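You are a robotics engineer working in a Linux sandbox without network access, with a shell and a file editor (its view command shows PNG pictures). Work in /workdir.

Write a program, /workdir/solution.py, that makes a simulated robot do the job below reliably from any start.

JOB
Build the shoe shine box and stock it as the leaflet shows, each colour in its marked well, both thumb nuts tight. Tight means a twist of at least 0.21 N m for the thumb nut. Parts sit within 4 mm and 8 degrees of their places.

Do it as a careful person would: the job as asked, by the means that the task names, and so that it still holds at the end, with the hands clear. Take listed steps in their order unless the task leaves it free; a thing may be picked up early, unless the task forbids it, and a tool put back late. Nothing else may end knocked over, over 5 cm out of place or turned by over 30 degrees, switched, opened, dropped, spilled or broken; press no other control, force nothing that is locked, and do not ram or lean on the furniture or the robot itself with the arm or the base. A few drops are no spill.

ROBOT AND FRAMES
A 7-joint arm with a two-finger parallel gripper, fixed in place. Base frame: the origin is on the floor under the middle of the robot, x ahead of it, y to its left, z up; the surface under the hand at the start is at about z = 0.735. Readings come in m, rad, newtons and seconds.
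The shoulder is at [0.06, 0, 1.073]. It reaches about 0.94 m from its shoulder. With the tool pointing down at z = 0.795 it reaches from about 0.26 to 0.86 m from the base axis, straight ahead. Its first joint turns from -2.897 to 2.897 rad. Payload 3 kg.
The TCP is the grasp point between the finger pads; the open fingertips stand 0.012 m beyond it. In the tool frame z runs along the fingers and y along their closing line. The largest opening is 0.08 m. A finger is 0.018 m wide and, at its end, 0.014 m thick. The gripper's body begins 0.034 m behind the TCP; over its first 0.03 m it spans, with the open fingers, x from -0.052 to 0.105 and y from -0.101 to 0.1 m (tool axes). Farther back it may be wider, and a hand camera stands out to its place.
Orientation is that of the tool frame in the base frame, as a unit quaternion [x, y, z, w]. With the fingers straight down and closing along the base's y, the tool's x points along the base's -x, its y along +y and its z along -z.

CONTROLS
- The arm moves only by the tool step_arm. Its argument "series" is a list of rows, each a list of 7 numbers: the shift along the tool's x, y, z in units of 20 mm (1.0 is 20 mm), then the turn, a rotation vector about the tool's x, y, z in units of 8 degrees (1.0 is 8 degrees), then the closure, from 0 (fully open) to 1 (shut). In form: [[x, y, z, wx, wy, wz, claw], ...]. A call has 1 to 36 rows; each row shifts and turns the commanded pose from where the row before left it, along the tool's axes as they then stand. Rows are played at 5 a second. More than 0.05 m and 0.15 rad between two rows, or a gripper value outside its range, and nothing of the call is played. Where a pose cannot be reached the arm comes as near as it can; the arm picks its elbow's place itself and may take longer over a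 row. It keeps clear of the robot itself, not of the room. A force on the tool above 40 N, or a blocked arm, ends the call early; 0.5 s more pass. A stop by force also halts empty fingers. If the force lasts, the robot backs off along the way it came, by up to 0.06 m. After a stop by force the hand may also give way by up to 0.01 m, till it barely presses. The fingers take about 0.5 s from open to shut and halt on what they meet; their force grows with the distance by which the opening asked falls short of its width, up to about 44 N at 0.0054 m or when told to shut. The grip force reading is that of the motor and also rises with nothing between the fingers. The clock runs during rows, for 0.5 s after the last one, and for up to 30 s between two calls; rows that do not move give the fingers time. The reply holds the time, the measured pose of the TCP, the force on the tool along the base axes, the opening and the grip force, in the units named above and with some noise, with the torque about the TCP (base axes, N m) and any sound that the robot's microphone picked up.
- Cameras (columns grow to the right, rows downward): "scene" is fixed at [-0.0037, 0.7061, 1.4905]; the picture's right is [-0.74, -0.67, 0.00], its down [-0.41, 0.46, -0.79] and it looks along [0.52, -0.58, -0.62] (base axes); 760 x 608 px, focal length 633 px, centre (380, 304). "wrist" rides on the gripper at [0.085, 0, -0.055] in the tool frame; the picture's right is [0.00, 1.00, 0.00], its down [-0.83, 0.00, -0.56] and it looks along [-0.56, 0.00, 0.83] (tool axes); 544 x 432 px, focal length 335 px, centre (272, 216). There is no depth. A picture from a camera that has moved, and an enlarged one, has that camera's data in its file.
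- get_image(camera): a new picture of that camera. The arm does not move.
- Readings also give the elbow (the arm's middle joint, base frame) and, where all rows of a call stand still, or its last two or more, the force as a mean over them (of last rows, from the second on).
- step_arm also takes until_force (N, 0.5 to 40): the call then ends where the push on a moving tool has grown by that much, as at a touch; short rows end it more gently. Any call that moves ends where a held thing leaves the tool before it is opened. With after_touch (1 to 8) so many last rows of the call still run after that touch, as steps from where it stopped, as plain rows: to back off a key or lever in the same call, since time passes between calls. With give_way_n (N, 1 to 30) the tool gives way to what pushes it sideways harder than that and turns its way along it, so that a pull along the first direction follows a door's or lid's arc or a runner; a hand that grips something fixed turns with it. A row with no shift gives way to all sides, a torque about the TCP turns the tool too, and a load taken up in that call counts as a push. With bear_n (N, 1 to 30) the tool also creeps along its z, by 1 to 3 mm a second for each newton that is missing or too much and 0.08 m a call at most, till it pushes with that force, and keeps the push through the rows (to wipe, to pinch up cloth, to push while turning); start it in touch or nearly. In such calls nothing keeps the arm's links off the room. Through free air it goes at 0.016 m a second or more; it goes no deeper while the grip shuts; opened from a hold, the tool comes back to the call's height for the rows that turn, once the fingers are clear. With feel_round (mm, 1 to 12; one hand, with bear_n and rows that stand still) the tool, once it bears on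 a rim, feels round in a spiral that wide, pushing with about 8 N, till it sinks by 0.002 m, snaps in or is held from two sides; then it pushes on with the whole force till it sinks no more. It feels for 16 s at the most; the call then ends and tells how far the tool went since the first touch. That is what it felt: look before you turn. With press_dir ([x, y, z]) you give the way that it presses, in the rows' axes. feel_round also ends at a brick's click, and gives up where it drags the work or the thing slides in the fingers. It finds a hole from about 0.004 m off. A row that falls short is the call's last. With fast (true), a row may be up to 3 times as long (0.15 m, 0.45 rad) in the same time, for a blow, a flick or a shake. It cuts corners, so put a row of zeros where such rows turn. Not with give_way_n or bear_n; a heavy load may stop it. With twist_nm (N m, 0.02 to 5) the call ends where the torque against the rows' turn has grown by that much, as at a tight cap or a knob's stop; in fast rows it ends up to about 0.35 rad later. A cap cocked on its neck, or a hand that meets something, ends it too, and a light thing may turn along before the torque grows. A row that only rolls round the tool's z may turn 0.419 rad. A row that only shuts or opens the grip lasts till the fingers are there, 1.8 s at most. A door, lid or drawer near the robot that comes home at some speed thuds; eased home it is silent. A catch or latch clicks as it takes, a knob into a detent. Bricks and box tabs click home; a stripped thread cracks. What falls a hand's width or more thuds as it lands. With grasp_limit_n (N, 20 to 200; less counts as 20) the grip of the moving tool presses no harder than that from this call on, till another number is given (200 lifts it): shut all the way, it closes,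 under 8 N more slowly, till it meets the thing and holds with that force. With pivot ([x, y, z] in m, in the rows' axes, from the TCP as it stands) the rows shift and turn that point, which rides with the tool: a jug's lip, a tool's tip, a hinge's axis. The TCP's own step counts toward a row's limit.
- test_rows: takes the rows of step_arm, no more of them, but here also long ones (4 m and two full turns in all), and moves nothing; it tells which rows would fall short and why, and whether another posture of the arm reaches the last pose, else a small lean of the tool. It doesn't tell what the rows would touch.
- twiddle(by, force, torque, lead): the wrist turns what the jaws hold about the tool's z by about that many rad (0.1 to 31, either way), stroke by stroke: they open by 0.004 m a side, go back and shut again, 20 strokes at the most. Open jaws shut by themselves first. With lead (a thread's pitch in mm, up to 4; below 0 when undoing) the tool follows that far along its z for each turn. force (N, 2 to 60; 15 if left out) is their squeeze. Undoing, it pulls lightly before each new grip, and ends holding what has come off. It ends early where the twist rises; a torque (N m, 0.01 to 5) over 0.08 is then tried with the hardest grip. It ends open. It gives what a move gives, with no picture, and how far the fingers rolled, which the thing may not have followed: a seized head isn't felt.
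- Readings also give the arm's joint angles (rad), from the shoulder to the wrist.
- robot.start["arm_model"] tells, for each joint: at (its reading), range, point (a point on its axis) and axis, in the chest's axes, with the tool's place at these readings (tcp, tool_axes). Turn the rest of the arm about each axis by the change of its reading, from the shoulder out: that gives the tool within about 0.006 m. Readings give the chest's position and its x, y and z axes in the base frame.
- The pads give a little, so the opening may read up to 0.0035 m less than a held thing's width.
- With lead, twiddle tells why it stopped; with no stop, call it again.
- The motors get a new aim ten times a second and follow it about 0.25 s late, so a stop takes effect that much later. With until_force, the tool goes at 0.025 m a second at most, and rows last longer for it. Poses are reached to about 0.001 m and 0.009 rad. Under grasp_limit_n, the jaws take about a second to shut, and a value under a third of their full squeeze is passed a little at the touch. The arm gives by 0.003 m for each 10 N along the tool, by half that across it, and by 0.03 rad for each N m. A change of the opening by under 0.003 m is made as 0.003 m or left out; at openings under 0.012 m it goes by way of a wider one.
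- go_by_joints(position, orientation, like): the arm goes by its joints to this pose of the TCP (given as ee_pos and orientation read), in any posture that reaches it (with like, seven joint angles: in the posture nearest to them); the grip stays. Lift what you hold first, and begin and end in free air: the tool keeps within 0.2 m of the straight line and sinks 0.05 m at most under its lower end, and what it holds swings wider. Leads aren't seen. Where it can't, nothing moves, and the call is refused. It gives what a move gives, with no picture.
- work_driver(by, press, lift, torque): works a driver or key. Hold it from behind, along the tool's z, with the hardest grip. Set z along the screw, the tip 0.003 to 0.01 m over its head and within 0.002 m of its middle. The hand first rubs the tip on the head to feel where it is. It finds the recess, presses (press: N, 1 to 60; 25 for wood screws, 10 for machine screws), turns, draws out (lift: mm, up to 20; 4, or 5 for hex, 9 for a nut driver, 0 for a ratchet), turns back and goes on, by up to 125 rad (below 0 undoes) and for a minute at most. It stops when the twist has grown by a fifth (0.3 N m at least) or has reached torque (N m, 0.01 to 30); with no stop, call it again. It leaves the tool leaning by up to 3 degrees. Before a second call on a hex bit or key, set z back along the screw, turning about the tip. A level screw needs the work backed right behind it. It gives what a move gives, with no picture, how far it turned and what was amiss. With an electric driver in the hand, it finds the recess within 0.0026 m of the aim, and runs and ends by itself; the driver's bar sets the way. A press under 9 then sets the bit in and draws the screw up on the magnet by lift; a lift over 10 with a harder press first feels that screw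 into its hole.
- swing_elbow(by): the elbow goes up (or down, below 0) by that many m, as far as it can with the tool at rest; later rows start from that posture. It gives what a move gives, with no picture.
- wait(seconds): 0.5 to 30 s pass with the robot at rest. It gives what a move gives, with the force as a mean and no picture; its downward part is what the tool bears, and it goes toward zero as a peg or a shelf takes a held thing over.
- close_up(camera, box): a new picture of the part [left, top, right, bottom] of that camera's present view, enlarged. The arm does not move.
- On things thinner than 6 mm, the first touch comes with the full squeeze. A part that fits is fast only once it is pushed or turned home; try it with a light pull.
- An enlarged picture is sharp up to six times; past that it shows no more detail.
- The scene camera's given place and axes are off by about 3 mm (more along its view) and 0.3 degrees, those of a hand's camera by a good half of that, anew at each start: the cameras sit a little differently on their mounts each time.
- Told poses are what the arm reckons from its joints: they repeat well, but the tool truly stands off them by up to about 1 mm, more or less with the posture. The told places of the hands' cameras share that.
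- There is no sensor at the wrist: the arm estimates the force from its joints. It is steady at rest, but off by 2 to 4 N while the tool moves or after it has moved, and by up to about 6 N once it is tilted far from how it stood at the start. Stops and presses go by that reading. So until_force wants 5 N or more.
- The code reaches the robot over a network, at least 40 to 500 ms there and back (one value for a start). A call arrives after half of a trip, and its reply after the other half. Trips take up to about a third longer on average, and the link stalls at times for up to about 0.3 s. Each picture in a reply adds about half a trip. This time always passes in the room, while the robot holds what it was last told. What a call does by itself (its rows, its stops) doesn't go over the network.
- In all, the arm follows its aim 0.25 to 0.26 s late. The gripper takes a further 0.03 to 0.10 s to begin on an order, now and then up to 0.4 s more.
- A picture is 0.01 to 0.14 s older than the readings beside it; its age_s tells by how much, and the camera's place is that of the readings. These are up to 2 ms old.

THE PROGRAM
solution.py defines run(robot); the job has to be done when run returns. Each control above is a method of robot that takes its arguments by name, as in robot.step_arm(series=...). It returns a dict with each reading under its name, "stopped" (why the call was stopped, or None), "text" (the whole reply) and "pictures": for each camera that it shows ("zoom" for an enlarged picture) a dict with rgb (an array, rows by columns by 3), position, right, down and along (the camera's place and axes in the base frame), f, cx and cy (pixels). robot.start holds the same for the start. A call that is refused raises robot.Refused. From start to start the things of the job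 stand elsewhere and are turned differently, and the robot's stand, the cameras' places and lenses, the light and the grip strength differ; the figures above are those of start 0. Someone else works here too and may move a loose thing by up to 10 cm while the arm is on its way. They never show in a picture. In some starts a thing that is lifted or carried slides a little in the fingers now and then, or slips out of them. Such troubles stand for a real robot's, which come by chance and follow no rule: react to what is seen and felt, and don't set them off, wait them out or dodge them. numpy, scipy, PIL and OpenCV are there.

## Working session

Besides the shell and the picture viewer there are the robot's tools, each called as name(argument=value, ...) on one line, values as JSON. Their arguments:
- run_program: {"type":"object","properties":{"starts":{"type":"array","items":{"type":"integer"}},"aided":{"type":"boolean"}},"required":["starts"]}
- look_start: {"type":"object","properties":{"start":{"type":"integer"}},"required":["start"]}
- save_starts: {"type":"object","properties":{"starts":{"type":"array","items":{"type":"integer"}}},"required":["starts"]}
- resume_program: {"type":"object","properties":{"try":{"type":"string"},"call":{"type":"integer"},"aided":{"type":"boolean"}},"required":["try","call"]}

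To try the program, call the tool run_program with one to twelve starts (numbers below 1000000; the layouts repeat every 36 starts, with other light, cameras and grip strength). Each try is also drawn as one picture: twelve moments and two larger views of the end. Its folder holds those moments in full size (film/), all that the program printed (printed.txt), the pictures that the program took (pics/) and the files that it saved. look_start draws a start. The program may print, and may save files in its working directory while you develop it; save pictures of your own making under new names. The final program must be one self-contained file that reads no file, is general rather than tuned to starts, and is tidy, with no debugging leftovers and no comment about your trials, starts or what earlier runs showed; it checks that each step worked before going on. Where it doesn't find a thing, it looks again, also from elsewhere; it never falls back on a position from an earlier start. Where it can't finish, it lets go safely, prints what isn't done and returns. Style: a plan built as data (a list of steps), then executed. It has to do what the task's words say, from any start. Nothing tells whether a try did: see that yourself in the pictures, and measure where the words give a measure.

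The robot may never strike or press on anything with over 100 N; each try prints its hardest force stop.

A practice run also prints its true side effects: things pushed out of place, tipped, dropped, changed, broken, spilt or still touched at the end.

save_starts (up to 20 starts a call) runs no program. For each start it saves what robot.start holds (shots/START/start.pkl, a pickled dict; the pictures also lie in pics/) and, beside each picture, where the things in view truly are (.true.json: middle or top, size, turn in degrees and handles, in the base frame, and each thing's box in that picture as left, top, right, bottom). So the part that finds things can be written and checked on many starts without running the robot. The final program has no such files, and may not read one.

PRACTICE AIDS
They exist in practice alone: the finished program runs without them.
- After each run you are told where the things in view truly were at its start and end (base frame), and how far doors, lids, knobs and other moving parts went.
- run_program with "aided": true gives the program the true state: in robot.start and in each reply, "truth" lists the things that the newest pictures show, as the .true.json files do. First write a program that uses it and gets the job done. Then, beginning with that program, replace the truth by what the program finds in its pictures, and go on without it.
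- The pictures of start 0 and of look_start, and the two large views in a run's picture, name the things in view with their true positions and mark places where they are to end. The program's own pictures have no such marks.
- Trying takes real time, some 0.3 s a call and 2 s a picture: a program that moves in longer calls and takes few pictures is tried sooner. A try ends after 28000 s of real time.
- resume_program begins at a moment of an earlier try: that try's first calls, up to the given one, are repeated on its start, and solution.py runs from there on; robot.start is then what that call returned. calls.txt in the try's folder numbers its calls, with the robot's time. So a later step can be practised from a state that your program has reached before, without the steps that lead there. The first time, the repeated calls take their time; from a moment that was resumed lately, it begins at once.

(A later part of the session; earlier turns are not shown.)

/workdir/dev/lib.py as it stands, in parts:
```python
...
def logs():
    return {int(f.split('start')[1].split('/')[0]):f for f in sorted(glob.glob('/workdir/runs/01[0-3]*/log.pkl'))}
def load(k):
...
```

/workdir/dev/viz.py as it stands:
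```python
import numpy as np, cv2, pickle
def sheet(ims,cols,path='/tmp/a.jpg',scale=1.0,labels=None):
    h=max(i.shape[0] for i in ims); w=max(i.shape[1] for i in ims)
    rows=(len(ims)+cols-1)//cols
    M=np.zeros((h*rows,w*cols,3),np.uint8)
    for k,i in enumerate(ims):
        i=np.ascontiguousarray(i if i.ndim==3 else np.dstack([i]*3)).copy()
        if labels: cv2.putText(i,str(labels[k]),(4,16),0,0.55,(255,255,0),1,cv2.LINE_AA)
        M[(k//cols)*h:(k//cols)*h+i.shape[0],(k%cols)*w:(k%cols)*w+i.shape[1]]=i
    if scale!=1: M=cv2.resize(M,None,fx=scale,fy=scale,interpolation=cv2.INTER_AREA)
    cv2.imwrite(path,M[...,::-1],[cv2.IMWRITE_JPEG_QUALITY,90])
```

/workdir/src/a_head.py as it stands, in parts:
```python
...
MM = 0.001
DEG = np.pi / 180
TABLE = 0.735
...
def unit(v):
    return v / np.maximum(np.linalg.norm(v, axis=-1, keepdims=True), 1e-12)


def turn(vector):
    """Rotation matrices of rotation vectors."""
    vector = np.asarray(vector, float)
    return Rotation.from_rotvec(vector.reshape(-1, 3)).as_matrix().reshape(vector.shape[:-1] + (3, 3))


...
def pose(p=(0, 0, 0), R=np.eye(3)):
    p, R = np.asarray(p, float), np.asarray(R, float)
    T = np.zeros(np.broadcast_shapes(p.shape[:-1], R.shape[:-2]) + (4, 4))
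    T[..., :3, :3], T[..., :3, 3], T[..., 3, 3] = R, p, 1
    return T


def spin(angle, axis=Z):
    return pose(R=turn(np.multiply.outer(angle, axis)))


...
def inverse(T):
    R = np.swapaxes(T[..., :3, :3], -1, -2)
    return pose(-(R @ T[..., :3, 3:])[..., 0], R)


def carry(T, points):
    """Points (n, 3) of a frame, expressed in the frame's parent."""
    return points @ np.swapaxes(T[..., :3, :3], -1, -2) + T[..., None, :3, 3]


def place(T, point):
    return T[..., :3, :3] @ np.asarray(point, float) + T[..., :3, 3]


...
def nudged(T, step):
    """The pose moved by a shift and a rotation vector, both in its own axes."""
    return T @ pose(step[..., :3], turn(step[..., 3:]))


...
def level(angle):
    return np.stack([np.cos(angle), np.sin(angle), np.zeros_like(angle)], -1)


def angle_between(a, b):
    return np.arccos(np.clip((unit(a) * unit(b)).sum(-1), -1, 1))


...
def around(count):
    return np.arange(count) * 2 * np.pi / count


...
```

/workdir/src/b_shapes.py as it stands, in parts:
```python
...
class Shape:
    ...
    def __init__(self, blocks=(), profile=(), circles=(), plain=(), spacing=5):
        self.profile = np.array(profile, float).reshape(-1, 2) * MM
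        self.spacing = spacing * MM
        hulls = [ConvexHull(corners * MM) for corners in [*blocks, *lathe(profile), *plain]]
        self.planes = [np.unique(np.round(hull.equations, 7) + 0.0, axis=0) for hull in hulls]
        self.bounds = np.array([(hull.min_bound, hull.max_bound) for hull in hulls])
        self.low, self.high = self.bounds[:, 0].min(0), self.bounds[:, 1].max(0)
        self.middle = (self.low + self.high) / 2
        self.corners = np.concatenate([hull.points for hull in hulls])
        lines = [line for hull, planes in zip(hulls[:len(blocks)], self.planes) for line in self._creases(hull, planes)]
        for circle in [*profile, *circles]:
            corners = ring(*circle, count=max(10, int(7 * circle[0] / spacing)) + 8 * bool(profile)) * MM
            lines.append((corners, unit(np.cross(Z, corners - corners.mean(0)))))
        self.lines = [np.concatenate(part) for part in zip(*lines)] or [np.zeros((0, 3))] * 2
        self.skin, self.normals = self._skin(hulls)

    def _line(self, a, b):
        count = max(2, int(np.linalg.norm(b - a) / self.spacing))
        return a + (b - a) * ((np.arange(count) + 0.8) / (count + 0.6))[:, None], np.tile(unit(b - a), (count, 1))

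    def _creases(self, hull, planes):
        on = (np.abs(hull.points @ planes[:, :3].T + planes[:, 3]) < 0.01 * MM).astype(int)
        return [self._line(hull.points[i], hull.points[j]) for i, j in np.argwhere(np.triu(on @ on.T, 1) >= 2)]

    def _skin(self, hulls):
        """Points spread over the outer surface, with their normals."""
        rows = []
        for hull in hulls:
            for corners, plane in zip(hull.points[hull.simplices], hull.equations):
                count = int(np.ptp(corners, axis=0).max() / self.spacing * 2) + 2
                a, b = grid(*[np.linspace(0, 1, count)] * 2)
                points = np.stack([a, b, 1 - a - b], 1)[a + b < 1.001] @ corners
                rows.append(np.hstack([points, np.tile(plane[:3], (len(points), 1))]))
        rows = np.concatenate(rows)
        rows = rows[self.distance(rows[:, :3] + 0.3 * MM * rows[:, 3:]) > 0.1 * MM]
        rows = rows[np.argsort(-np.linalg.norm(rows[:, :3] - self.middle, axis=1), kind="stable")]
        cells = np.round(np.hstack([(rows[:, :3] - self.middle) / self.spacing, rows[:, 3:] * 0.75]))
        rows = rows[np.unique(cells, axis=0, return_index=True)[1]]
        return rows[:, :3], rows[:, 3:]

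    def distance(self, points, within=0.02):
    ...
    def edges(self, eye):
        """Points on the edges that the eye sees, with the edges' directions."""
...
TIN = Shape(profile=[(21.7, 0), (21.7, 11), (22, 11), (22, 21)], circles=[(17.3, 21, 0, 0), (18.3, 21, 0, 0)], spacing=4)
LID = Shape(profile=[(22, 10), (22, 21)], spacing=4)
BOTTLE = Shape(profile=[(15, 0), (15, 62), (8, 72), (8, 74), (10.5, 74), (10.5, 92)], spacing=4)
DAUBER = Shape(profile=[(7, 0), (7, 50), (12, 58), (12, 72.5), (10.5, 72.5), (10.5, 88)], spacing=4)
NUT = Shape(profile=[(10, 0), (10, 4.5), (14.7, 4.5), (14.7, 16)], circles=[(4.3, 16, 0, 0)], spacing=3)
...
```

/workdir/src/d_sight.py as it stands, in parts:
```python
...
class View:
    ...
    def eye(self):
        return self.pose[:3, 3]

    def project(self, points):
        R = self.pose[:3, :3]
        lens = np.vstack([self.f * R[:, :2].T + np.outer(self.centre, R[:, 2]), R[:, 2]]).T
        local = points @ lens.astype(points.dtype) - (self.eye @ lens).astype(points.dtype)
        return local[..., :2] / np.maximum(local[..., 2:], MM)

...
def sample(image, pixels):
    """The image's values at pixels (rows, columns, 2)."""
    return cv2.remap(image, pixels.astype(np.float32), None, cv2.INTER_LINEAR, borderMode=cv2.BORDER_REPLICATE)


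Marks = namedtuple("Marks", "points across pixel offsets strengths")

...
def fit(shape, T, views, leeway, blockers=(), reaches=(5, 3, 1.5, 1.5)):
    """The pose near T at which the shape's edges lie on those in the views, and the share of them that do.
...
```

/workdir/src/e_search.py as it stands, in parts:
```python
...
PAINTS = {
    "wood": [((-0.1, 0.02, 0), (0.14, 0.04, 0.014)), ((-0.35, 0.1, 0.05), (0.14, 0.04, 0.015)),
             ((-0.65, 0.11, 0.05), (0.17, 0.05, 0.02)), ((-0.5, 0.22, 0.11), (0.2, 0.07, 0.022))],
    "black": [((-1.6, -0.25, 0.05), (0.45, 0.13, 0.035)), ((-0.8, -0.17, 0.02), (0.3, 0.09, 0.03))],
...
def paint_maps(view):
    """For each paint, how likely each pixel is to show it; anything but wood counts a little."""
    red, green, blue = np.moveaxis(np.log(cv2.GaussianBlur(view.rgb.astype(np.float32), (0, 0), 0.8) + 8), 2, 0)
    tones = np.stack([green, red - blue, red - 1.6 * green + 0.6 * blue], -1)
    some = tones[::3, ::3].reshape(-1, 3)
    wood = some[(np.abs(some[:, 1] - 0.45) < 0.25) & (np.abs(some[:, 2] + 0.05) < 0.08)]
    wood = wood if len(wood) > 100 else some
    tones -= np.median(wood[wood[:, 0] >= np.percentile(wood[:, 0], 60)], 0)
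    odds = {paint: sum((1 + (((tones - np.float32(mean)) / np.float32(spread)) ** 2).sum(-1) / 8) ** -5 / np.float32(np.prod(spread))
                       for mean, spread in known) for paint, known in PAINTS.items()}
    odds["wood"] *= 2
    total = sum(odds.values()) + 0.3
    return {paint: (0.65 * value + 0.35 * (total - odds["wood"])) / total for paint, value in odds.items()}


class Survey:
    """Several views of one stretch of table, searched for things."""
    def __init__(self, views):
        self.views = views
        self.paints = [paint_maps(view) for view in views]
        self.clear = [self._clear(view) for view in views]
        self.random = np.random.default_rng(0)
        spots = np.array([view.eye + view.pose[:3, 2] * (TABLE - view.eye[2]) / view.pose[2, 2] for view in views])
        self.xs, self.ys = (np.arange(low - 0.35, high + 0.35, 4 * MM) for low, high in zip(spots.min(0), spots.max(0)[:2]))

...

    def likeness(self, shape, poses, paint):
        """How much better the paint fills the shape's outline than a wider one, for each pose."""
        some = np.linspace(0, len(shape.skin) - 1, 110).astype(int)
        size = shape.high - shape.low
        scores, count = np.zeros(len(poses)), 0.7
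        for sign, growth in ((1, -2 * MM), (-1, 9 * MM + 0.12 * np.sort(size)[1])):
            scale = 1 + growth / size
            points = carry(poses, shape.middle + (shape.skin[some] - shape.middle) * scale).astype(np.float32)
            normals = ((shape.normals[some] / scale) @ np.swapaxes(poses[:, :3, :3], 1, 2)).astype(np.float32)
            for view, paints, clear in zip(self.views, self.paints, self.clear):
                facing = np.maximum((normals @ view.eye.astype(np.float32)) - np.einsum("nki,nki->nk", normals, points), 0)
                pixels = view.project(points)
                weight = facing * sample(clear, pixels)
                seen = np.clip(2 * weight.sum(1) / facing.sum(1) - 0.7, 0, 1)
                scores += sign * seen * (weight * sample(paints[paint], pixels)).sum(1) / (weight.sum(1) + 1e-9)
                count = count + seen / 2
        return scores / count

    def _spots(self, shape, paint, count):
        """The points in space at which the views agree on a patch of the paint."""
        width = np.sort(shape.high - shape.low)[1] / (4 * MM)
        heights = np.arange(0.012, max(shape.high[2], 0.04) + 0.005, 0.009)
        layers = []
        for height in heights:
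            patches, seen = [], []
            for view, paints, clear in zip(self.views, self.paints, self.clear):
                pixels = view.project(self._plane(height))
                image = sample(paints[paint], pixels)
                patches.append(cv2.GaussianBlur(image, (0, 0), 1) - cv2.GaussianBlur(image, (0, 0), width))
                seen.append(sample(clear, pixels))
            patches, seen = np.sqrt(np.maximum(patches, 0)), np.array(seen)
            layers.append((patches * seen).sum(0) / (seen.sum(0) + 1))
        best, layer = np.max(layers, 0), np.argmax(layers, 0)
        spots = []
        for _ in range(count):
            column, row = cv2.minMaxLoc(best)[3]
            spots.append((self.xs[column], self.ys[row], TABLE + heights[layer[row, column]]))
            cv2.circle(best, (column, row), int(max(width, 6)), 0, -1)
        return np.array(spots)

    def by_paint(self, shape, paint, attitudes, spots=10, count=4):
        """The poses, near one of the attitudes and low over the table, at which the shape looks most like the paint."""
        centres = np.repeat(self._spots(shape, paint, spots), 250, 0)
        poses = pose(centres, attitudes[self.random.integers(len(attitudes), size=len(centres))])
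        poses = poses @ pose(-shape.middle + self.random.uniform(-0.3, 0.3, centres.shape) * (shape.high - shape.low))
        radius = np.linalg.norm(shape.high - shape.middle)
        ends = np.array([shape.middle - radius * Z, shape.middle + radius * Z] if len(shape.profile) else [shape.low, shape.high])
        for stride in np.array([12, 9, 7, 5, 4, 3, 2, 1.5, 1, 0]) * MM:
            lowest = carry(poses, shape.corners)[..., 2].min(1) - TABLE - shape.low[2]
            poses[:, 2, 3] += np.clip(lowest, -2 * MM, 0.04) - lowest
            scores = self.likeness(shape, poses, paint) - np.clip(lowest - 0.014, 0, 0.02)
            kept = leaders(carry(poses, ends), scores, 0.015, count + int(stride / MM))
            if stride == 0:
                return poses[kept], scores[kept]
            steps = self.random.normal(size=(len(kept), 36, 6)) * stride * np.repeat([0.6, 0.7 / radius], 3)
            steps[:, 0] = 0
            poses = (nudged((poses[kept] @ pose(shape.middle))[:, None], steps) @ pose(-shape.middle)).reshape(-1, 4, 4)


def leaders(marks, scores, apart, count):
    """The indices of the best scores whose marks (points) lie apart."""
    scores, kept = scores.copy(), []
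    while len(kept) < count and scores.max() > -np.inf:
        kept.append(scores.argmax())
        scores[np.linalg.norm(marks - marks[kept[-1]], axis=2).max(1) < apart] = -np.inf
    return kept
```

View /tmp/a.jpg

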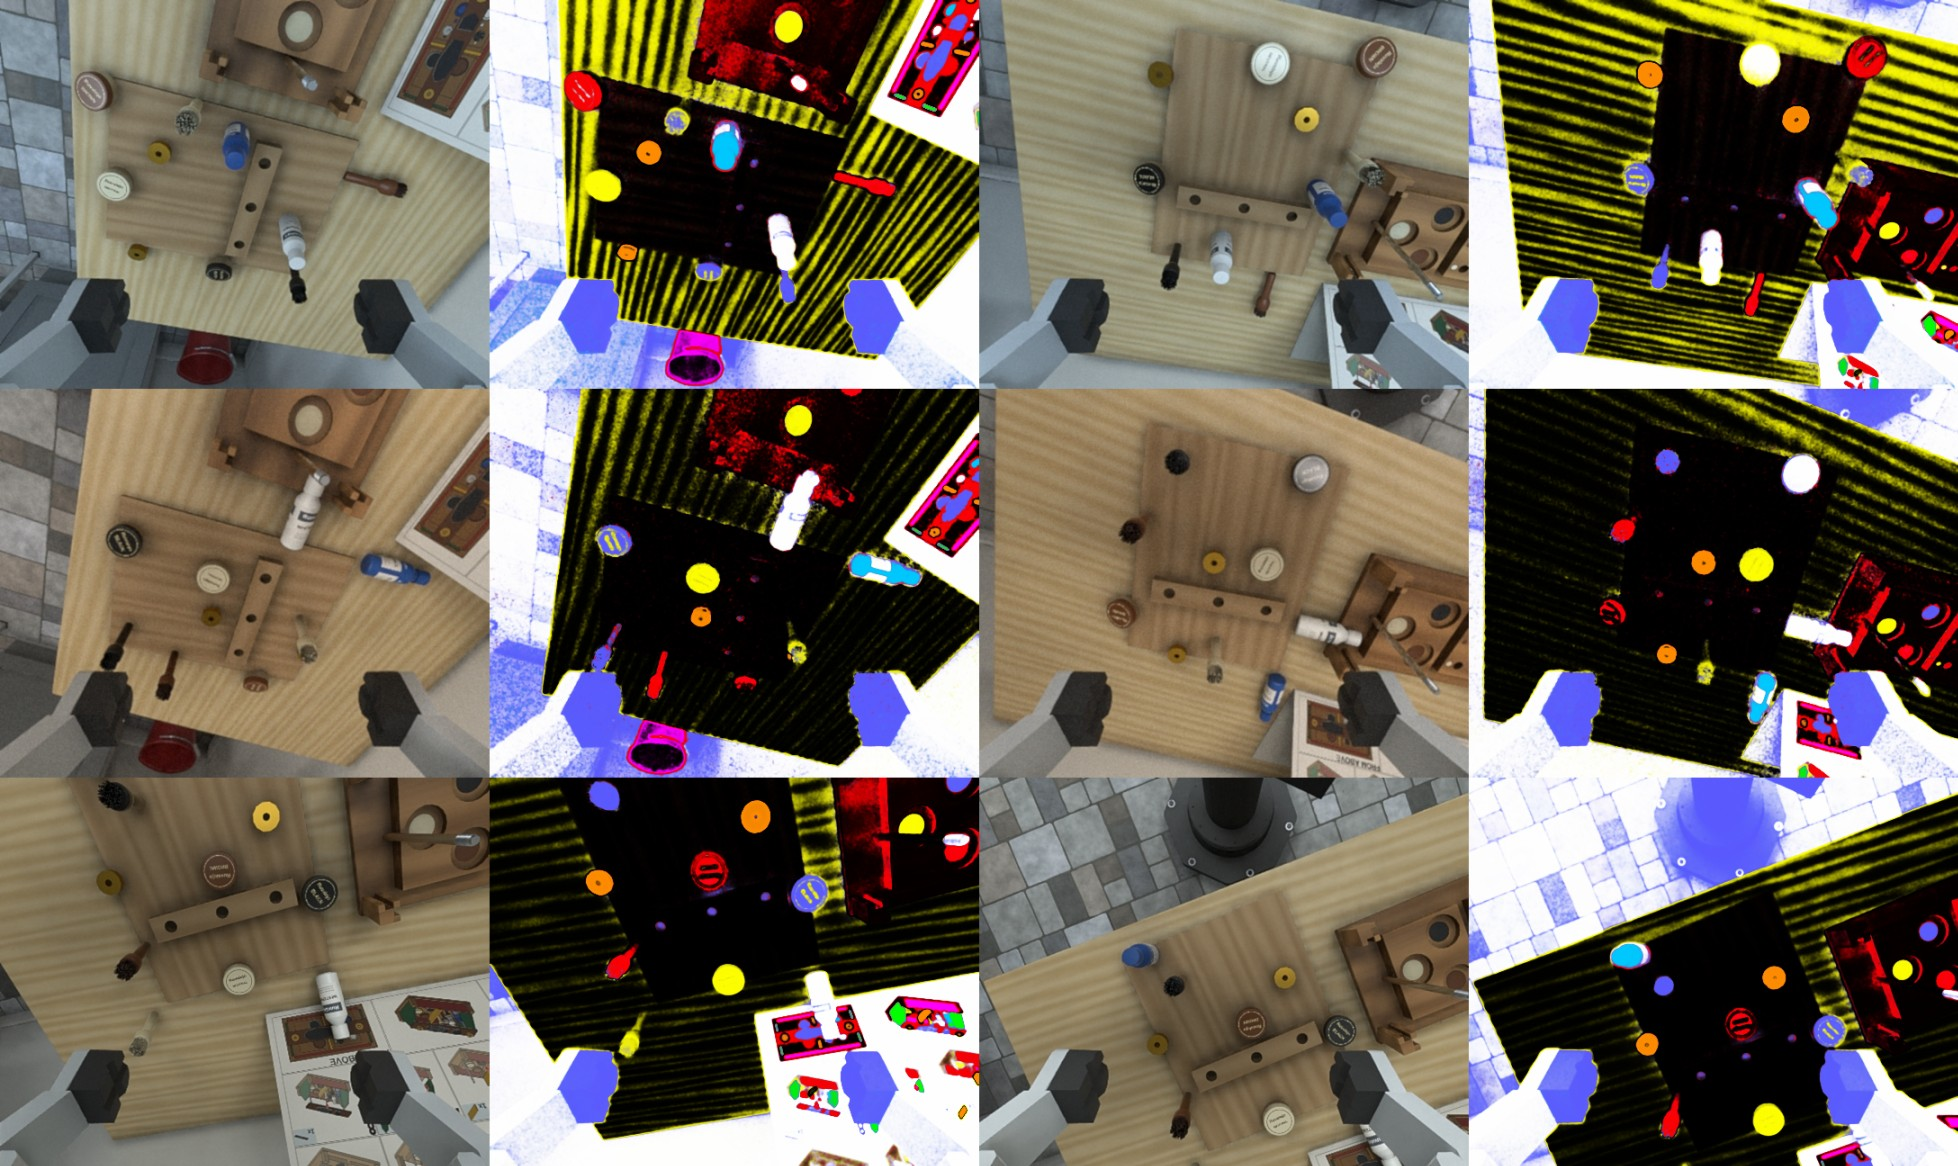

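```bash
cd /workdir; python - <<'E'
s=open('src/e_search.py').read()
s=s.replace('''    "wood": [((-0.1, 0.02, 0), (0.14, 0.04, 0.014)), ((-0.35, 0.1, 0.05), (0.14, 0.04, 0.015)),
             ((-0.65, 0.11, 0.05), (0.17, 0.05, 0.02)), ((-0.5, 0.22, 0.11), (0.2, 0.07, 0.022))],''','''    "wood": [((-0.03, -0.03, 0), (0.13, 0.035, 0.012)), ((-0.15, 0.03, 0), (0.16, 0.04, 0.014)),
             ((-0.35, 0.1, 0.05), (0.14, 0.04, 0.015)), ((-0.65, 0.11, 0.05), (0.17, 0.05, 0.02)),
             ((-0.5, 0.22, 0.11), (0.2, 0.07, 0.022)), ((-0.7, 0.1, 0.12), (0.2, 0.08, 0.022))],''')
i=s.index('    def likeness('); j=s.index('    def _spots(')
s=s[:i]+'''    def likeness(self, shape, poses, paint):
        """How much better the paint fills the shape's outline than the ring around it, for each pose."""
        some = np.linspace(0, len(shape.skin) - 1, 130).astype(int)
        size = shape.high - shape.low
        scales = 1 + np.array([[-1.5 * MM], [9 * MM + 0.12 * np.sort(size)[1]]]) / size
        points = carry(poses, (shape.middle + (shape.skin[some] - shape.middle) * scales[:, None]).reshape(-1, 3)).astype(np.float32)
        areas = (shape.normals[some] * (scales.prod(1)[:, None] / scales)[:, None]).reshape(-1, 3)
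        areas = (areas @ np.swapaxes(poses[:, :3, :3], 1, 2)).astype(np.float32)
        reach = np.einsum("nki,nki->nk", areas, points)
        scores, count = 0, 0.7
        for view, paints, clear in zip(self.views, self.paints, self.clear):
            facing, pixels = np.maximum(areas @ view.eye.astype(np.float32) - reach, 0), view.project(points)
            shown = facing * sample(clear, pixels)
            area, seen, filled = (v.reshape(len(poses), 2, -1).sum(2).T for v in (facing, shown, shown * sample(paints[paint], pixels)))
            inner, outer = filled / (seen + 1e-9)
            beyond = np.maximum((outer * area[1] - inner * area[0]) / (area[1] - area[0]), 0)
            weight = np.clip(2 * seen[0] / area[0] - 0.7, 0, 1)
            scores, count = scores + weight * inner * (1 - np.minimum(beyond / (inner + 0.01), 1.2)), count + weight
        return scores / count

'''+s[j:]
open('src/e_search.py','w').write(s)
E
python dev/tfind.py 1 13 25 29
```

```text
== 1
black polis 0.69/0.55*(2.4,22) 0.68/0.52*(2.1,35) 0.68/0.55*(4.6,31) 0.64/0.45*(10.9,55) | brown polis 0.49/0.24 0.47/0.16 0.47/0.27 0.44/0.18 | cream polis 0.61/0.47*(0.6,4) 0.60/0.43*(1.9,20) 0.59/0.41*(6.7,9) 0.57/0.46*(2.1,28)
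black daube 0.64/0.28 0.60/0.37*(9.4,19) 0.58/0.48*(4.7,9) 0.57/0.30 | brown daube 0.51/0.26 0.50/0.45*(9.4,12) 0.46/0.45*(7.5,14) 0.45/0.53*(3.1,1) | cream daube 0.58/0.51*(0.6,0) 0.57/0.51*(0.3,1) 0.56/0.38*(4.6,14) 0.55/0.27*(0.6,174)
blue bottle 0.63/0.44*(12.4,1) 0.62/0.28 0.60/0.28*(5.3,20) 0.59/0.22*(9.8,29) | white bottl 0.77/0.47*(3.6,2) 0.70/0.61*(1.3,5) 0.67/0.57*(1.2,1) 0.63/0.29*(7.9,165) | thumb nut   0.87/0.73*(0.1,1) 0.86/0.72*(0.4,3) 0.85/0.49*(2.7,31) 0.84/0.57 | 6.6
== 13
black polis 0.68/0.69*(1.8,3) 0.66/0.66*(0.7,7) 0.62/0.63*(1.3,9) 0.61/0.52*(10.2,16) | brown polis 0.48/0.55*(1.8,18) 0.47/0.24 0.47/0.22 0.45/0.66*(3.0,25) | cream polis 0.57/0.63*(0.3,1) 0.56/0.60*(3.3,12) 0.53/0.23 0.48/0.24
black daube 0.65/0.36*(12.1,25) 0.64/0.38*(18.4,31) 0.62/0.61*(0.8,1) 0.61/0.37 | brown daube 0.50/0.35 0.49/0.65*(1.1,2) 0.47/0.58*(1.8,1) 0.47/0.34*(2.1,171) | cream daube 0.57/0.33 0.50/0.29 0.46/0.26 0.43/0.34
blue bottle 0.67/0.66*(0.2,0) 0.64/0.52*(4.7,2) 0.63/0.37*(3.4,10) 0.60/0.33*(8.8,29) | white bottl 0.72/0.69*(0.3,0) 0.68/0.43*(17.6,1) 0.65/0.69*(0.2,0) 0.60/0.43*(17.9,1) | thumb nut   0.79/0.79*(0.1,0) 0.79/0.74 0.78/0.41 0.77/0.60 | 6.2
== 25
black polis 0.52/0.31 0.52/0.32 0.46/0.64*(0.8,15) 0.46/0.65*(1.4,10) | brown polis 0.51/0.20 0.48/0.24 0.48/0.37 0.48/0.35*(10.1,34) | cream polis 0.77/0.50*(2.7,24) 0.76/0.50*(2.3,25) 0.75/0.56*(0.8,7) 0.74/0.50*(3.1,31)
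black daube 0.60/0.29 0.57/0.41*(10.0,27) 0.57/0.31 0.50/0.33 | brown daube 0.57/0.48*(12.5,5) 0.55/0.40*(11.5,20) 0.51/0.31*(14.0,43) 0.50/0.36*(19.1,33) | cream daube 0.46/0.24 0.45/0.21 0.44/0.24 0.44/0.26
blue bottle 0.64/0.60*(0.6,1) 0.56/0.48*(8.3,10) 0.49/0.49*(2.4,174) 0.49/0.34*(8.7,23) | white bottl 0.78/0.64*(0.4,1) 0.78/0.64*(0.3,1) 0.76/0.36*(0.8,173) 0.74/0.35*(1.6,172) | thumb nut   0.86/0.67 0.85/0.44 0.85/0.71 0.84/0.64 | 7.2
== 29
black polis 0.72/0.72*(1.1,7) 0.71/0.71*(1.7,16) 0.71/0.63*(2.2,20) 0.69/0.60*(5.3,33) | brown polis 0.56/0.24 0.52/0.24 0.50/0.20 0.48/0.21 | cream polis 0.82/0.56*(3.4,19) 0.80/0.57*(0.7,18) 0.78/0.48*(4.7,31) 0.75/0.69*(0.3,0)
black daube 0.60/0.56*(5.3,8) 0.60/0.26 0.54/0.39*(16.7,26) 0.52/0.51*(5.4,9) | brown daube 0.57/0.48*(4.7,11) 0.57/0.40*(9.1,21) 0.55/0.32*(19.1,37) 0.53/0.37*(12.4,19) | cream daube 0.56/0.32 0.55/0.30 0.53/0.29 0.52/0.61
blue bottle 0.66/0.66*(0.3,1) 0.61/0.42*(8.7,19) 0.61/0.41*(9.3,25) 0.60/0.66*(0.3,1) | white bottl 0.54/0.28 0.51/0.26 0.50/0.33 0.49/0.41 | thumb nut   0.87/0.79 0.87/0.79 0.86/0.79 0.84/0.76*(0.2,2) | 7.0
```

```bash
cd /workdir; python - <<'E'
s=open('src/b_shapes.py').read()
s=s.replace('''        lines = [line for hull, planes in zip(hulls[:len(blocks)], self.planes) for line in self._creases(hull, planes)]
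''','''        creases = [crease for hull, planes in zip(hulls[:len(blocks)], self.planes) for crease in self._creases(hull, planes)]
        self.rims = np.concatenate([np.zeros((0, 3, 3)), *creases, *self._turned_rims()])
        lines = [(crease[:, 0], unit(np.cross(crease[:, 1], crease[:, 2]))) for crease in creases]
''')
i=s.index('    def _creases('); j=s.index('    def _skin(')
s=s[:i]+'''    def _creases(self, hull, planes):
        """For each edge of a block, points on it with the normals of the two faces that meet there."""
        on = (np.abs(hull.points @ planes[:, :3].T + planes[:, 3]) < 0.01 * MM).astype(int)
        for i, j in np.argwhere(np.triu(on @ on.T, 1) >= 2):
            faces = planes[on[i] * on[j] > 0][:2, :3]
            yield np.array([(point, *faces) for point in self._line(hull.points[i], hull.points[j])[0]])

    def _turned_rims(self):
        """The same for the turned profile, taken as a body of twenty facets."""
        corners = np.array([(r, 0, z) for r, z in self.profile])
        if len(corners) == 0:
            return
        normals = np.array([-Z, *unit(np.cross(Y, np.diff(corners, axis=0))), Z])
        rims = [(corner, below, above) for corner, below, above in zip(corners, normals, normals[1:]) if np.cross(above, below)[1] > 0]
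        for a, b, normal in zip(corners, corners[1:], normals[1:]):
            if b[2] > a[2]:
                rims += [(point, *turn(np.outer([-9 * DEG, 9 * DEG], Z)) @ normal) for point in self._line(a, b)[0]]
        yield from carry(spin(around(20)), np.reshape(rims, (-1, 3))).reshape(20, -1, 3, 3)

'''+s[j:]
open('src/b_shapes.py','w').write(s)

s=open('src/e_search.py').read()
s=s.replace('''    return {paint: (0.65 * value + 0.35 * (total - odds["wood"])) / total for paint, value in odds.items()}''','''    paints = {paint: (0.65 * value + 0.35 * (total - odds["wood"])) / total for paint, value in odds.items()}
    return tones / np.float32([0.25, 0.12, 0.08]), paints''')
s=s.replace('''        self.paints = [paint_maps(view) for view in views]''','''        self.tones, self.paints = zip(*map(paint_maps, views))''')
i=s.index('    def likeness('); j=s.index('    def _spots(')
s=s[:i]+'''    def likeness(self, shape, poses, paint, width):
        """How clearly the paint ends at the shape's outline, looking this far to either side, for each pose."""
        scores, count = 0, 0.7
        points, first, second = np.moveaxis(shape.rims, 1, 0).astype(np.float32)
        for view, tones, paints, clear in zip(self.views, self.tones, self.paints, self.clear):
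            eyes = place(inverse(poses), view.eye).astype(np.float32)
            a, b = (eyes @ normals.T - (normals * points).sum(1) for normals in (first, second))
            which, rim = np.nonzero(a * b < 0)
            outward = unit(first[rim] * np.abs(b[which, rim, None]) + second[rim] * np.abs(a[which, rim, None]))
            sides = points[rim, None] + np.float32([[-min(width, 3 * MM)], [width]]) * outward[:, None]
            pixels = view.project(carry(poses.astype(np.float32)[which], sides))
            values = sample_many(np.dstack([tones, paints[paint]]), pixels)
            step, seen = values[:, 0] - values[:, 1], sample_many(clear, pixels).min(1)
            contrast = np.einsum("ni,ni->n", step[:, :3], step[:, :3])
            merit = 0.45 * step[:, 3] + 0.15 * values[:, 0, 3] + 0.4 * contrast / (1 + contrast)
            total, shown, merit = (np.bincount(which, v, len(poses)) for v in (None, seen, seen * merit))
            weight = np.clip(2 * shown / total - 0.7, 0, 1)
            scores, count = scores + weight * merit / (shown + 1e-9), count + weight
        return scores / count

'''+s[j:]
i=s.index('    def by_paint('); j=s.index('def leaders(')
s=s[:i]+'''    def by_paint(self, shape, paint, attitudes, sway, spots, count=3):
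        """The poses low over the table, grown from the attitudes, at which the shape looks most like the paint.

        Sway tells how freely the attitudes may change about the shape's three axes.
        """
        centres = np.repeat(spots, 60 + 3 * len(attitudes), 0)
        poses = pose(centres, attitudes[self.random.integers(len(attitudes), size=len(centres))])
        poses = poses @ pose(-shape.middle + self.random.uniform(-0.35, 0.35, centres.shape) * (shape.high - shape.low))
        radius = np.linalg.norm(shape.high - shape.middle)
        ends = np.array([shape.middle - radius * Z, shape.middle + radius * Z] if len(shape.profile) else [shape.low, shape.high])
        for stride in np.array([10, 7, 5, 4, 3, 2, 1.5, 1, 0]) * MM:
            lowest = carry(poses, shape.corners)[..., 2].min(1) - TABLE - shape.low[2]
            poses[:, 2, 3] += np.clip(lowest, -MM, 0.037) - lowest
            scores = self.likeness(shape, poses, paint, 1.3 * MM + 0.4 * stride) - 2 * np.clip(lowest - 0.01, 0, 0.02)
            kept = leaders(carry(poses, ends), scores, 0.015, count + int(1.5 * stride / MM))
            if stride == 0:
                return poses[kept], scores[kept]
            steps = self.random.normal(size=(len(kept), 24, 6)) * stride * np.array([0.55] * 3 + [0.7 * s / radius for s in sway])
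            steps[:, 0] = 0
            poses = (nudged((poses[kept] @ pose(shape.middle))[:, None], steps) @ pose(-shape.middle)).reshape(-1, 4, 4)


'''+s[j:]
s=s.replace("def _spots(","def spots(")
open('src/e_search.py','w').write(s)
s=open('src/d_sight.py').read()
s=s.replace('''Marks = namedtuple''','''def sample_many(image, pixels):
    return np.concatenate([sample(image, pixels[first:first + 30000]) for first in range(0, len(pixels), 30000)])


Marks = namedtuple''')
open('src/d_sight.py','w').write(s)
E
cat > dev/tfind.py <<'E'
import sys; sys.path.insert(0,'/workdir/dev')
from lib import *
LB=pickle.load(open('/workdir/dev/labels.pkl','rb'))
def axes(tilts,n=16): return np.concatenate([turn(t*DEG*level(around(n))) for t in tilts])
LONG=[(np.eye(3)[None],(0,0,0)),(axes([65,80,90],24),(1,1,0))]; FLAT=[(np.eye(3)[None],(0,0,0)),(axes([18],12),(.5,.5,0))]
for k in [int(a) for a in sys.argv[1:]] or logs():
    V,_=load(k); B,m,res=LB[k]
    for v in V: v.pose=v.pose@m
    t=time.time(); S=Survey([v for v in V if v.tag=='stock']); print('==',k)
    for name,shape,look,paint,att in [(f'{c} polish tin',TIN,LID,c,FLAT) for c in('black','brown','cream')]+[(f'{c} dauber',DAUBER,DAUBER,c,LONG) for c in('black','brown','cream')]+[(f'{c} bottle',BOTTLE,BOTTLE,c,LONG) for c in('blue','white')]+[('thumb nut',NUT,NUT,'yellow',FLAT)]:
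        sp=S.spots(look,paint,12); o=[]; C=[]
        for a,sw in att: C+=zip(*S.by_paint(look,paint,a,sw,sp))
        for T,s in sorted(C,key=lambda c:-c[1])[:4]:
            g=fit(shape,T,S.views,[3,3,3,5,5,0],reaches=(3,2))
            d=[(np.linalg.norm(place(U,shape.middle)-place(g.pose,shape.middle))*1000,angle_between(U[:3,2],g.pose[:3,2])/DEG) for n,U in res if n==name]; d=min(d)
            o.append(f"{s*100:.0f}/{g.quality*100:.0f}"+(f"*({d[0]:.0f},{d[1]:.0f})" if d[0]<20 else ''))
        print(f'{name[:9]:9}',*o,end=' | ' if paint!='cream' else '\n')
    print(round(time.time()-t,1))
E
python dev/tfind.py 1 13 25 29
```

```text
== 1
black pol 54/66*(0,6) 51/55*(4,24) 49/63*(2,21) 48/66*(0,5) | brown pol 33/52*(2,7) 32/52*(1,9) 32/38 31/39 | cream pol 53/39*(5,18) 47/43*(3,22) 47/46*(4,20) 45/41*(4,32)
black dau 36/52*(3,2) 35/30 33/25 33/27 | brown dau 36/54*(1,0) 30/31 28/50*(6,2) 26/29 | cream dau 43/48*(1,6) 34/48*(2,13) 34/41*(5,1) 20/22
blue bott 50/57*(1,0) 42/44*(15,2) 35/25*(17,34) 33/25*(18,25) | white bot 48/63*(1,5) 41/57 35/39*(10,4) 35/45 | thumb nut 65/64 65/68*(1,9) 64/55 63/66 | 15.8
== 13
black pol 48/68*(1,3) 39/68*(1,6) 38/62*(2,11) 34/61*(3,13) | brown pol 39/66*(3,26) 39/67*(1,10) 38/59*(3,19) 33/63*(2,15) | cream pol 51/62*(0,4) 49/61*(1,5) 49/63*(0,1) 41/60*(3,13)
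black dau 39/61*(1,1) 34/33 33/32 33/43*(15,1) | brown dau 38/65*(1,3) 32/48*(5,0) 32/50*(7,13) 23/33 | cream dau 31/30 29/29 27/27 23/30
blue bott 49/66*(0,0) 39/44*(16,1) 29/69 29/29 | white bot 51/69*(0,0) 37/65 34/43*(18,1) 29/27 | thumb nut 67/74 63/64 61/65 58/74 | 13.0
== 25
black pol 51/61*(0,13) 46/63*(3,7) 46/58*(6,22) 43/51 | brown pol 42/54 42/59 42/51 41/56 | cream pol 68/53*(1,16) 66/57*(1,5) 66/59*(1,2) 62/55*(2,17)
black dau 37/59*(1,1) 35/32 35/28 34/29 | brown dau 38/56*(2,1) 34/30 30/33 30/35*(13,1) | cream dau 30/56 30/60 28/34 26/33
blue bott 46/62*(0,1) 40/48*(7,9) 39/50*(4,176) 28/34 | white bot 60/64*(0,1) 49/50*(7,11) 48/64*(0,1) 27/27 | thumb nut 65/70 64/69 64/71 60/69 | 14.6
== 29
black pol 58/70*(1,6) 56/70*(2,16) 54/72*(1,5) 54/72*(3,15) | brown pol 39/62*(2,4) 39/61*(2,17) 38/52*(4,39) 37/59*(3,21) | cream pol 60/70*(0,0) 59/57*(2,17) 53/67*(1,3) 50/64*(1,6)
black dau 43/56*(2,1) 36/43*(14,2) 34/31 33/26 | brown dau 36/64*(0,0) 30/61*(2,1) 27/35 26/34 | cream dau 29/25 25/58 24/38 23/28
blue bott 49/66*(0,1) 40/45*(18,1) 35/49*(14,0) 32/26*(15,50) | white bot 56/68*(1,1) 48/65*(1,3) 48/67*(0,1) 31/41 | thumb nut 71/76*(0,3) 68/71*(1,8) 67/77*(0,1) 67/66*(2,13) | 15.7
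```

```bash
cd /workdir; python - <<'E'
s=open('src/e_search.py').read()
s=s.replace("def likeness(self, shape, poses, paint, width):","def likeness(self, shape, poses, images, width):")
s=s.replace("for view, tones, paints, clear in zip(self.views, self.tones, self.paints, self.clear):\n            eyes","for view, image, clear in zip(self.views, images, self.clear):\n            eyes")
s=s.replace("values = sample_many(np.dstack([tones, paints[paint]]), pixels)","values = sample_many(image, pixels)")
s=s.replace("self.likeness(shape, poses, paint, 1.3","self.likeness(shape, poses, images, 1.3")
s=s.replace("        centres = np.repeat(spots,","        images = [np.dstack([tones, paints[paint]]) for tones, paints in zip(self.tones, self.paints)]\n        centres = np.repeat(spots,")
s=s.replace("lowest = carry(poses, shape.corners)[..., 2].min(1) - TABLE - shape.low[2]","lowest = (poses[:, 2, :3] @ shape.corners.T).min(1) + poses[:, 2, 3] - TABLE - shape.low[2]")
open('src/e_search.py','w').write(s)
E
cat > dev/tfind.py <<'E'
import sys; sys.path.insert(0,'/workdir/dev')
from lib import *
LB=pickle.load(open('/workdir/dev/labels.pkl','rb'))
def axes(tilts,n=16): return np.concatenate([turn(t*DEG*level(around(n))) for t in tilts])
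LONG=[(np.eye(3)[None],(0,0,0)),(axes([65,80,90],24),(1,1,0))]; FLAT=[(np.eye(3)[None],(0,0,0)),(axes([18],12),(.5,.5,0))]
def main():
  for k in [int(a) for a in sys.argv[1:]] or logs():
    V,truth=load(k); B,m,res=LB[k]
    for v in V: v.pose=v.pose@m
    t=time.time(); S=Survey([v for v in V if v.tag=='stock']); print('==',k)
    for name,shape,look,paint,att in [(f'{c} polish tin',TIN,LID,c,FLAT) for c in('black','brown','cream')]+[(f'{c} dauber',DAUBER,DAUBER,c,LONG) for c in('black','brown','cream')]+[(f'{c} bottle',BOTTLE,BOTTLE,c,LONG) for c in('blue','white')]+[('thumb nut',NUT,NUT,'yellow',FLAT)]:
        sp=S.spots(look,paint,12); o=[]; C=[]
        tr=[u for u in truth if u['name']==name]; ds=np.linalg.norm(sp[:,:2]-tr[0]['centre'][:2],axis=1)
        for a,sw in att: C+=zip(*S.by_paint(look,paint,a,sw,sp))
        for T,s in sorted(C,key=lambda c:-c[1])[:4]:
            g=fit(shape,T,S.views,[4,4,4,12,12,0],reaches=(4,3,3,2))
            d=min((np.linalg.norm(u['centre']-place(g.pose,shape.middle))*1000,abs(u['tilt']-angle_between(Z,g.pose[:3,2])/DEG)) for u in tr)
            o.append(f"{s*100:.0f}/{g.quality*100:.0f}"+(f"*({d[0]:.0f},{d[1]:.0f})" if d[0]<20 else ''))
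        print(f'{name[:9]:9}',f"s{np.argmax(ds<.04) if ds.min()<.04 else '-'}",*o,end=' | ' if paint!='cream' else '\n')
    print(round(time.time()-t,1))
main()
E
python -m cProfile -o /tmp/prof dev/tfind.py 13 25 29 33; python -c "
import pstats; pstats.Stats('/tmp/prof').sort_stats('tottime').print_stats(8)" | tail -14 | cut -c1-150
```

```text
== 13
black pol s0 48/69*(1,5) 39/69*(1,4) 38/67*(1,5) 34/68*(2,2) | brown pol s3 39/66*(4,2) 39/70*(1,7) 38/68*(1,2) 33/66*(2,3) | cream pol s2 51/64*(2,2) 49/63*(2,3) 49/63*(2,2) 41/60*(3,12)
black dau s0 39/62*(1,2) 34/33 33/32 33/42*(16,1) | brown dau s0 38/65*(2,3) 32/49*(3,1) 32/51*(9,13) 23/35 | cream dau s8 31/31 29/30 27/27 23/30
blue bott s0 49/66*(1,0) 39/45*(17,1) 29/69 29/30 | white bot s0 51/69*(2,1) 37/66 34/43*(19,0) 29/29 | thumb nut s1 67/74 63/74 61/65 58/75 | 12.9
== 25
black pol s4 51/64*(2,13) 46/63*(4,9) 46/59*(7,17) 43/55 | brown pol s1 42/56 42/59 42/56 41/58 | cream pol s1 68/57*(2,6) 66/58*(2,3) 66/59*(2,3) 62/56*(2,10)
black dau s0 37/60*(2,2) 35/32 35/31 34/29 | brown dau s0 38/56*(2,1) 34/31 30/39 30/41*(7,3) | cream dau s3 30/56 30/60 28/34 26/34
blue bott s0 46/63*(2,4) 40/62*(2,4) 39/51*(2,6) 28/34 | white bot s0 60/64*(2,0) 49/64*(2,1) 48/64*(2,0) 27/29 | thumb nut s1 65/71 64/71 64/71 60/71 | 16.6
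== 29
black pol s1 58/71*(2,8) 56/72*(1,13) 54/72*(2,9) 54/74*(3,8) | brown pol s2 39/63*(2,9) 39/62*(1,18) 38/53*(5,44) 37/61*(4,18) | cream pol s1 60/70*(1,1) 59/57*(3,17) 53/70*(1,1) 50/70*(1,1)
black dau s0 43/57*(2,2) 36/45*(13,3) 34/31 33/27 | brown dau s0 36/63*(1,2) 30/63*(1,2) 27/35 26/37 | cream dau s4 29/25 25/60 24/38 23/30
blue bott s0 49/66*(2,2) 40/44*(18,1) 35/49*(14,1) 32/27*(13,52) | white bot s1 56/68*(1,0) 48/68*(1,0) 48/68*(1,0) 31/42 | thumb nut s1 71/77*(1,1) 68/77*(1,2) 67/77*(1,1) 67/76*(1,1) | 16.3
== 33
black pol s0 53/73*(2,9) 46/73*(1,8) 46/71*(3,15) 45/73*(1,8) | brown pol s2 38/73 37/67*(2,7) 36/65*(1,4) 34/73 | cream pol s1 52/48*(7,14) 46/56*(2,12) 45/58*(2,14) 44/56*(5,20)
black dau s0 51/60*(2,5) 39/60*(2,5) 39/42*(13,28) 27/33 | brown dau s0 38/69*(3,1) 34/43*(12,37) 32/49 32/69*(3,1) | cream dau s1 32/35 32/34 30/34 29/50*(4,0)
blue bott s1 56/63*(2,0) 54/63*(2,0) 52/64*(2,0) 38/32 | white bot s1 55/71*(1,1) 39/41*(16,2) 34/32 33/37 | thumb nut s0 69/74*(1,0) 66/74*(2,2) 66/74*(2,2) 64/74*(2,2) | 14.1
   Ordered by: internal time
   List reduced from 2610 to 8 due to restriction <8>

   ncalls  tottime  percall  cumtime  percall filename:lineno(function)
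    14603   11.350    0.001   11.679    0.001 /workdir/src/d_sight.py:23(project)
      648    8.901    0.014   40.373    0.062 /workdir/src/e_search.py:96(likeness)
    14713    8.508    0.001    8.549    0.001 /workdir/src/a_head.py:63(carry)
   166441    7.626    0.000    7.626    0.000 {method 'reduce' of 'numpy.ufunc' objects}
    23263    5.412    0.000    5.412    0.000 {remap}
     5026    3.485    0.001    3.485    0.001 {GaussianBlur}
     9234    1.273    0.000    1.346    0.000 /workdir/src/e_search.py:102(<genexpr>)
     3119    1.196    0.000    1.196    0.000 {method 'nonzero' of 'numpy.ndarray' objects}
```

```bash
cd /workdir; cat >> dev/lib.py <<'E'
def crop(v,c,things=(),r=0.055,n=200):
    u=v.project(c); h=r*v.f/np.linalg.norm(c-v.eye); s=n/(2*h)
    im=cv2.warpAffine(v.rgb,np.array([[s,0,n/2-s*u[0]],[0,s,n/2-s*u[1]]]),(n,n),flags=cv2.INTER_CUBIC)
    for S,T in things:
        p=carry(T,S.edges(place(inverse(T),v.eye))[0])
        for w in (v.project(p)-u)*s+n/2: cv2.circle(im,(int(w[0]*16),int(w[1]*16)),8,(0,255,0),-1,cv2.LINE_AA,4)
    return im
E
cat > /tmp/s.py <<'E'
import sys; sys.path.insert(0,'/workdir/dev')
from lib import *
LB=pickle.load(open('dev/labels.pkl','rb')); ims=[]
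for k,name in ((13,'cream dauber'),(25,'cream dauber'),(29,'cream dauber'),(33,'cream dauber'),(25,'brown polish tin')):
    V,truth=load(k); B,m,res=LB[k]
    for v in V: v.pose=v.pose@m
    t=[u for u in truth if u['name']==name][0]; c=np.array(t['centre']); print(t,(inverse(B)@pose(c))[:3,3])
    S=Survey([v for v in V if v.tag=='stock'])
    ims+=[crop(v,c,r=.06,n=180) for v in S.views]
    for v,p in zip(S.views,S.paints):
        v.rgb=np.dstack([(p[name[:5]]*255).astype(np.uint8)]*3); ims.append(crop(v,c,r=.06,n=180))
sheet(ims,10)
E
python /tmp/s.py
```

```text
{'name': 'cream dauber', 'centre': [0.601, 0.184, 0.787], 'size': [0.024, 0.024, 0.088], 'yaw': -154.0, 'tilt': 0, 'foot_top_z': [0.743, 0.831]} [ 0.199 -0.087  0.051]
{'name': 'cream dauber', 'centre': [0.703, 0.276, 0.787], 'size': [0.024, 0.024, 0.088], 'yaw': 26.0, 'tilt': 0, 'foot_top_z': [0.743, 0.831]} [0.336 0.1   0.051]
{'name': 'cream dauber', 'centre': [0.764, 0.269, 0.779], 'size': [0.024, 0.024, 0.088], 'yaw': 162.0, 'tilt': 0, 'foot_top_z': [0.735, 0.823]} [0.487 0.168 0.043]
{'name': 'cream dauber', 'centre': [0.703, 0.141, 0.787], 'size': [0.024, 0.024, 0.088], 'yaw': 86.0, 'tilt': 0, 'foot_top_z': [0.743, 0.831]} [ 0.31  -0.013  0.051]
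{'name': 'brown polish tin', 'centre': [0.799, 0.165, 0.751], 'size': [0.044, 0.044, 0.021], 'yaw': -33.0, 'tilt': 19, 'foot_top_z': [0.734, 0.769]} [0.481 0.08  0.015]
```

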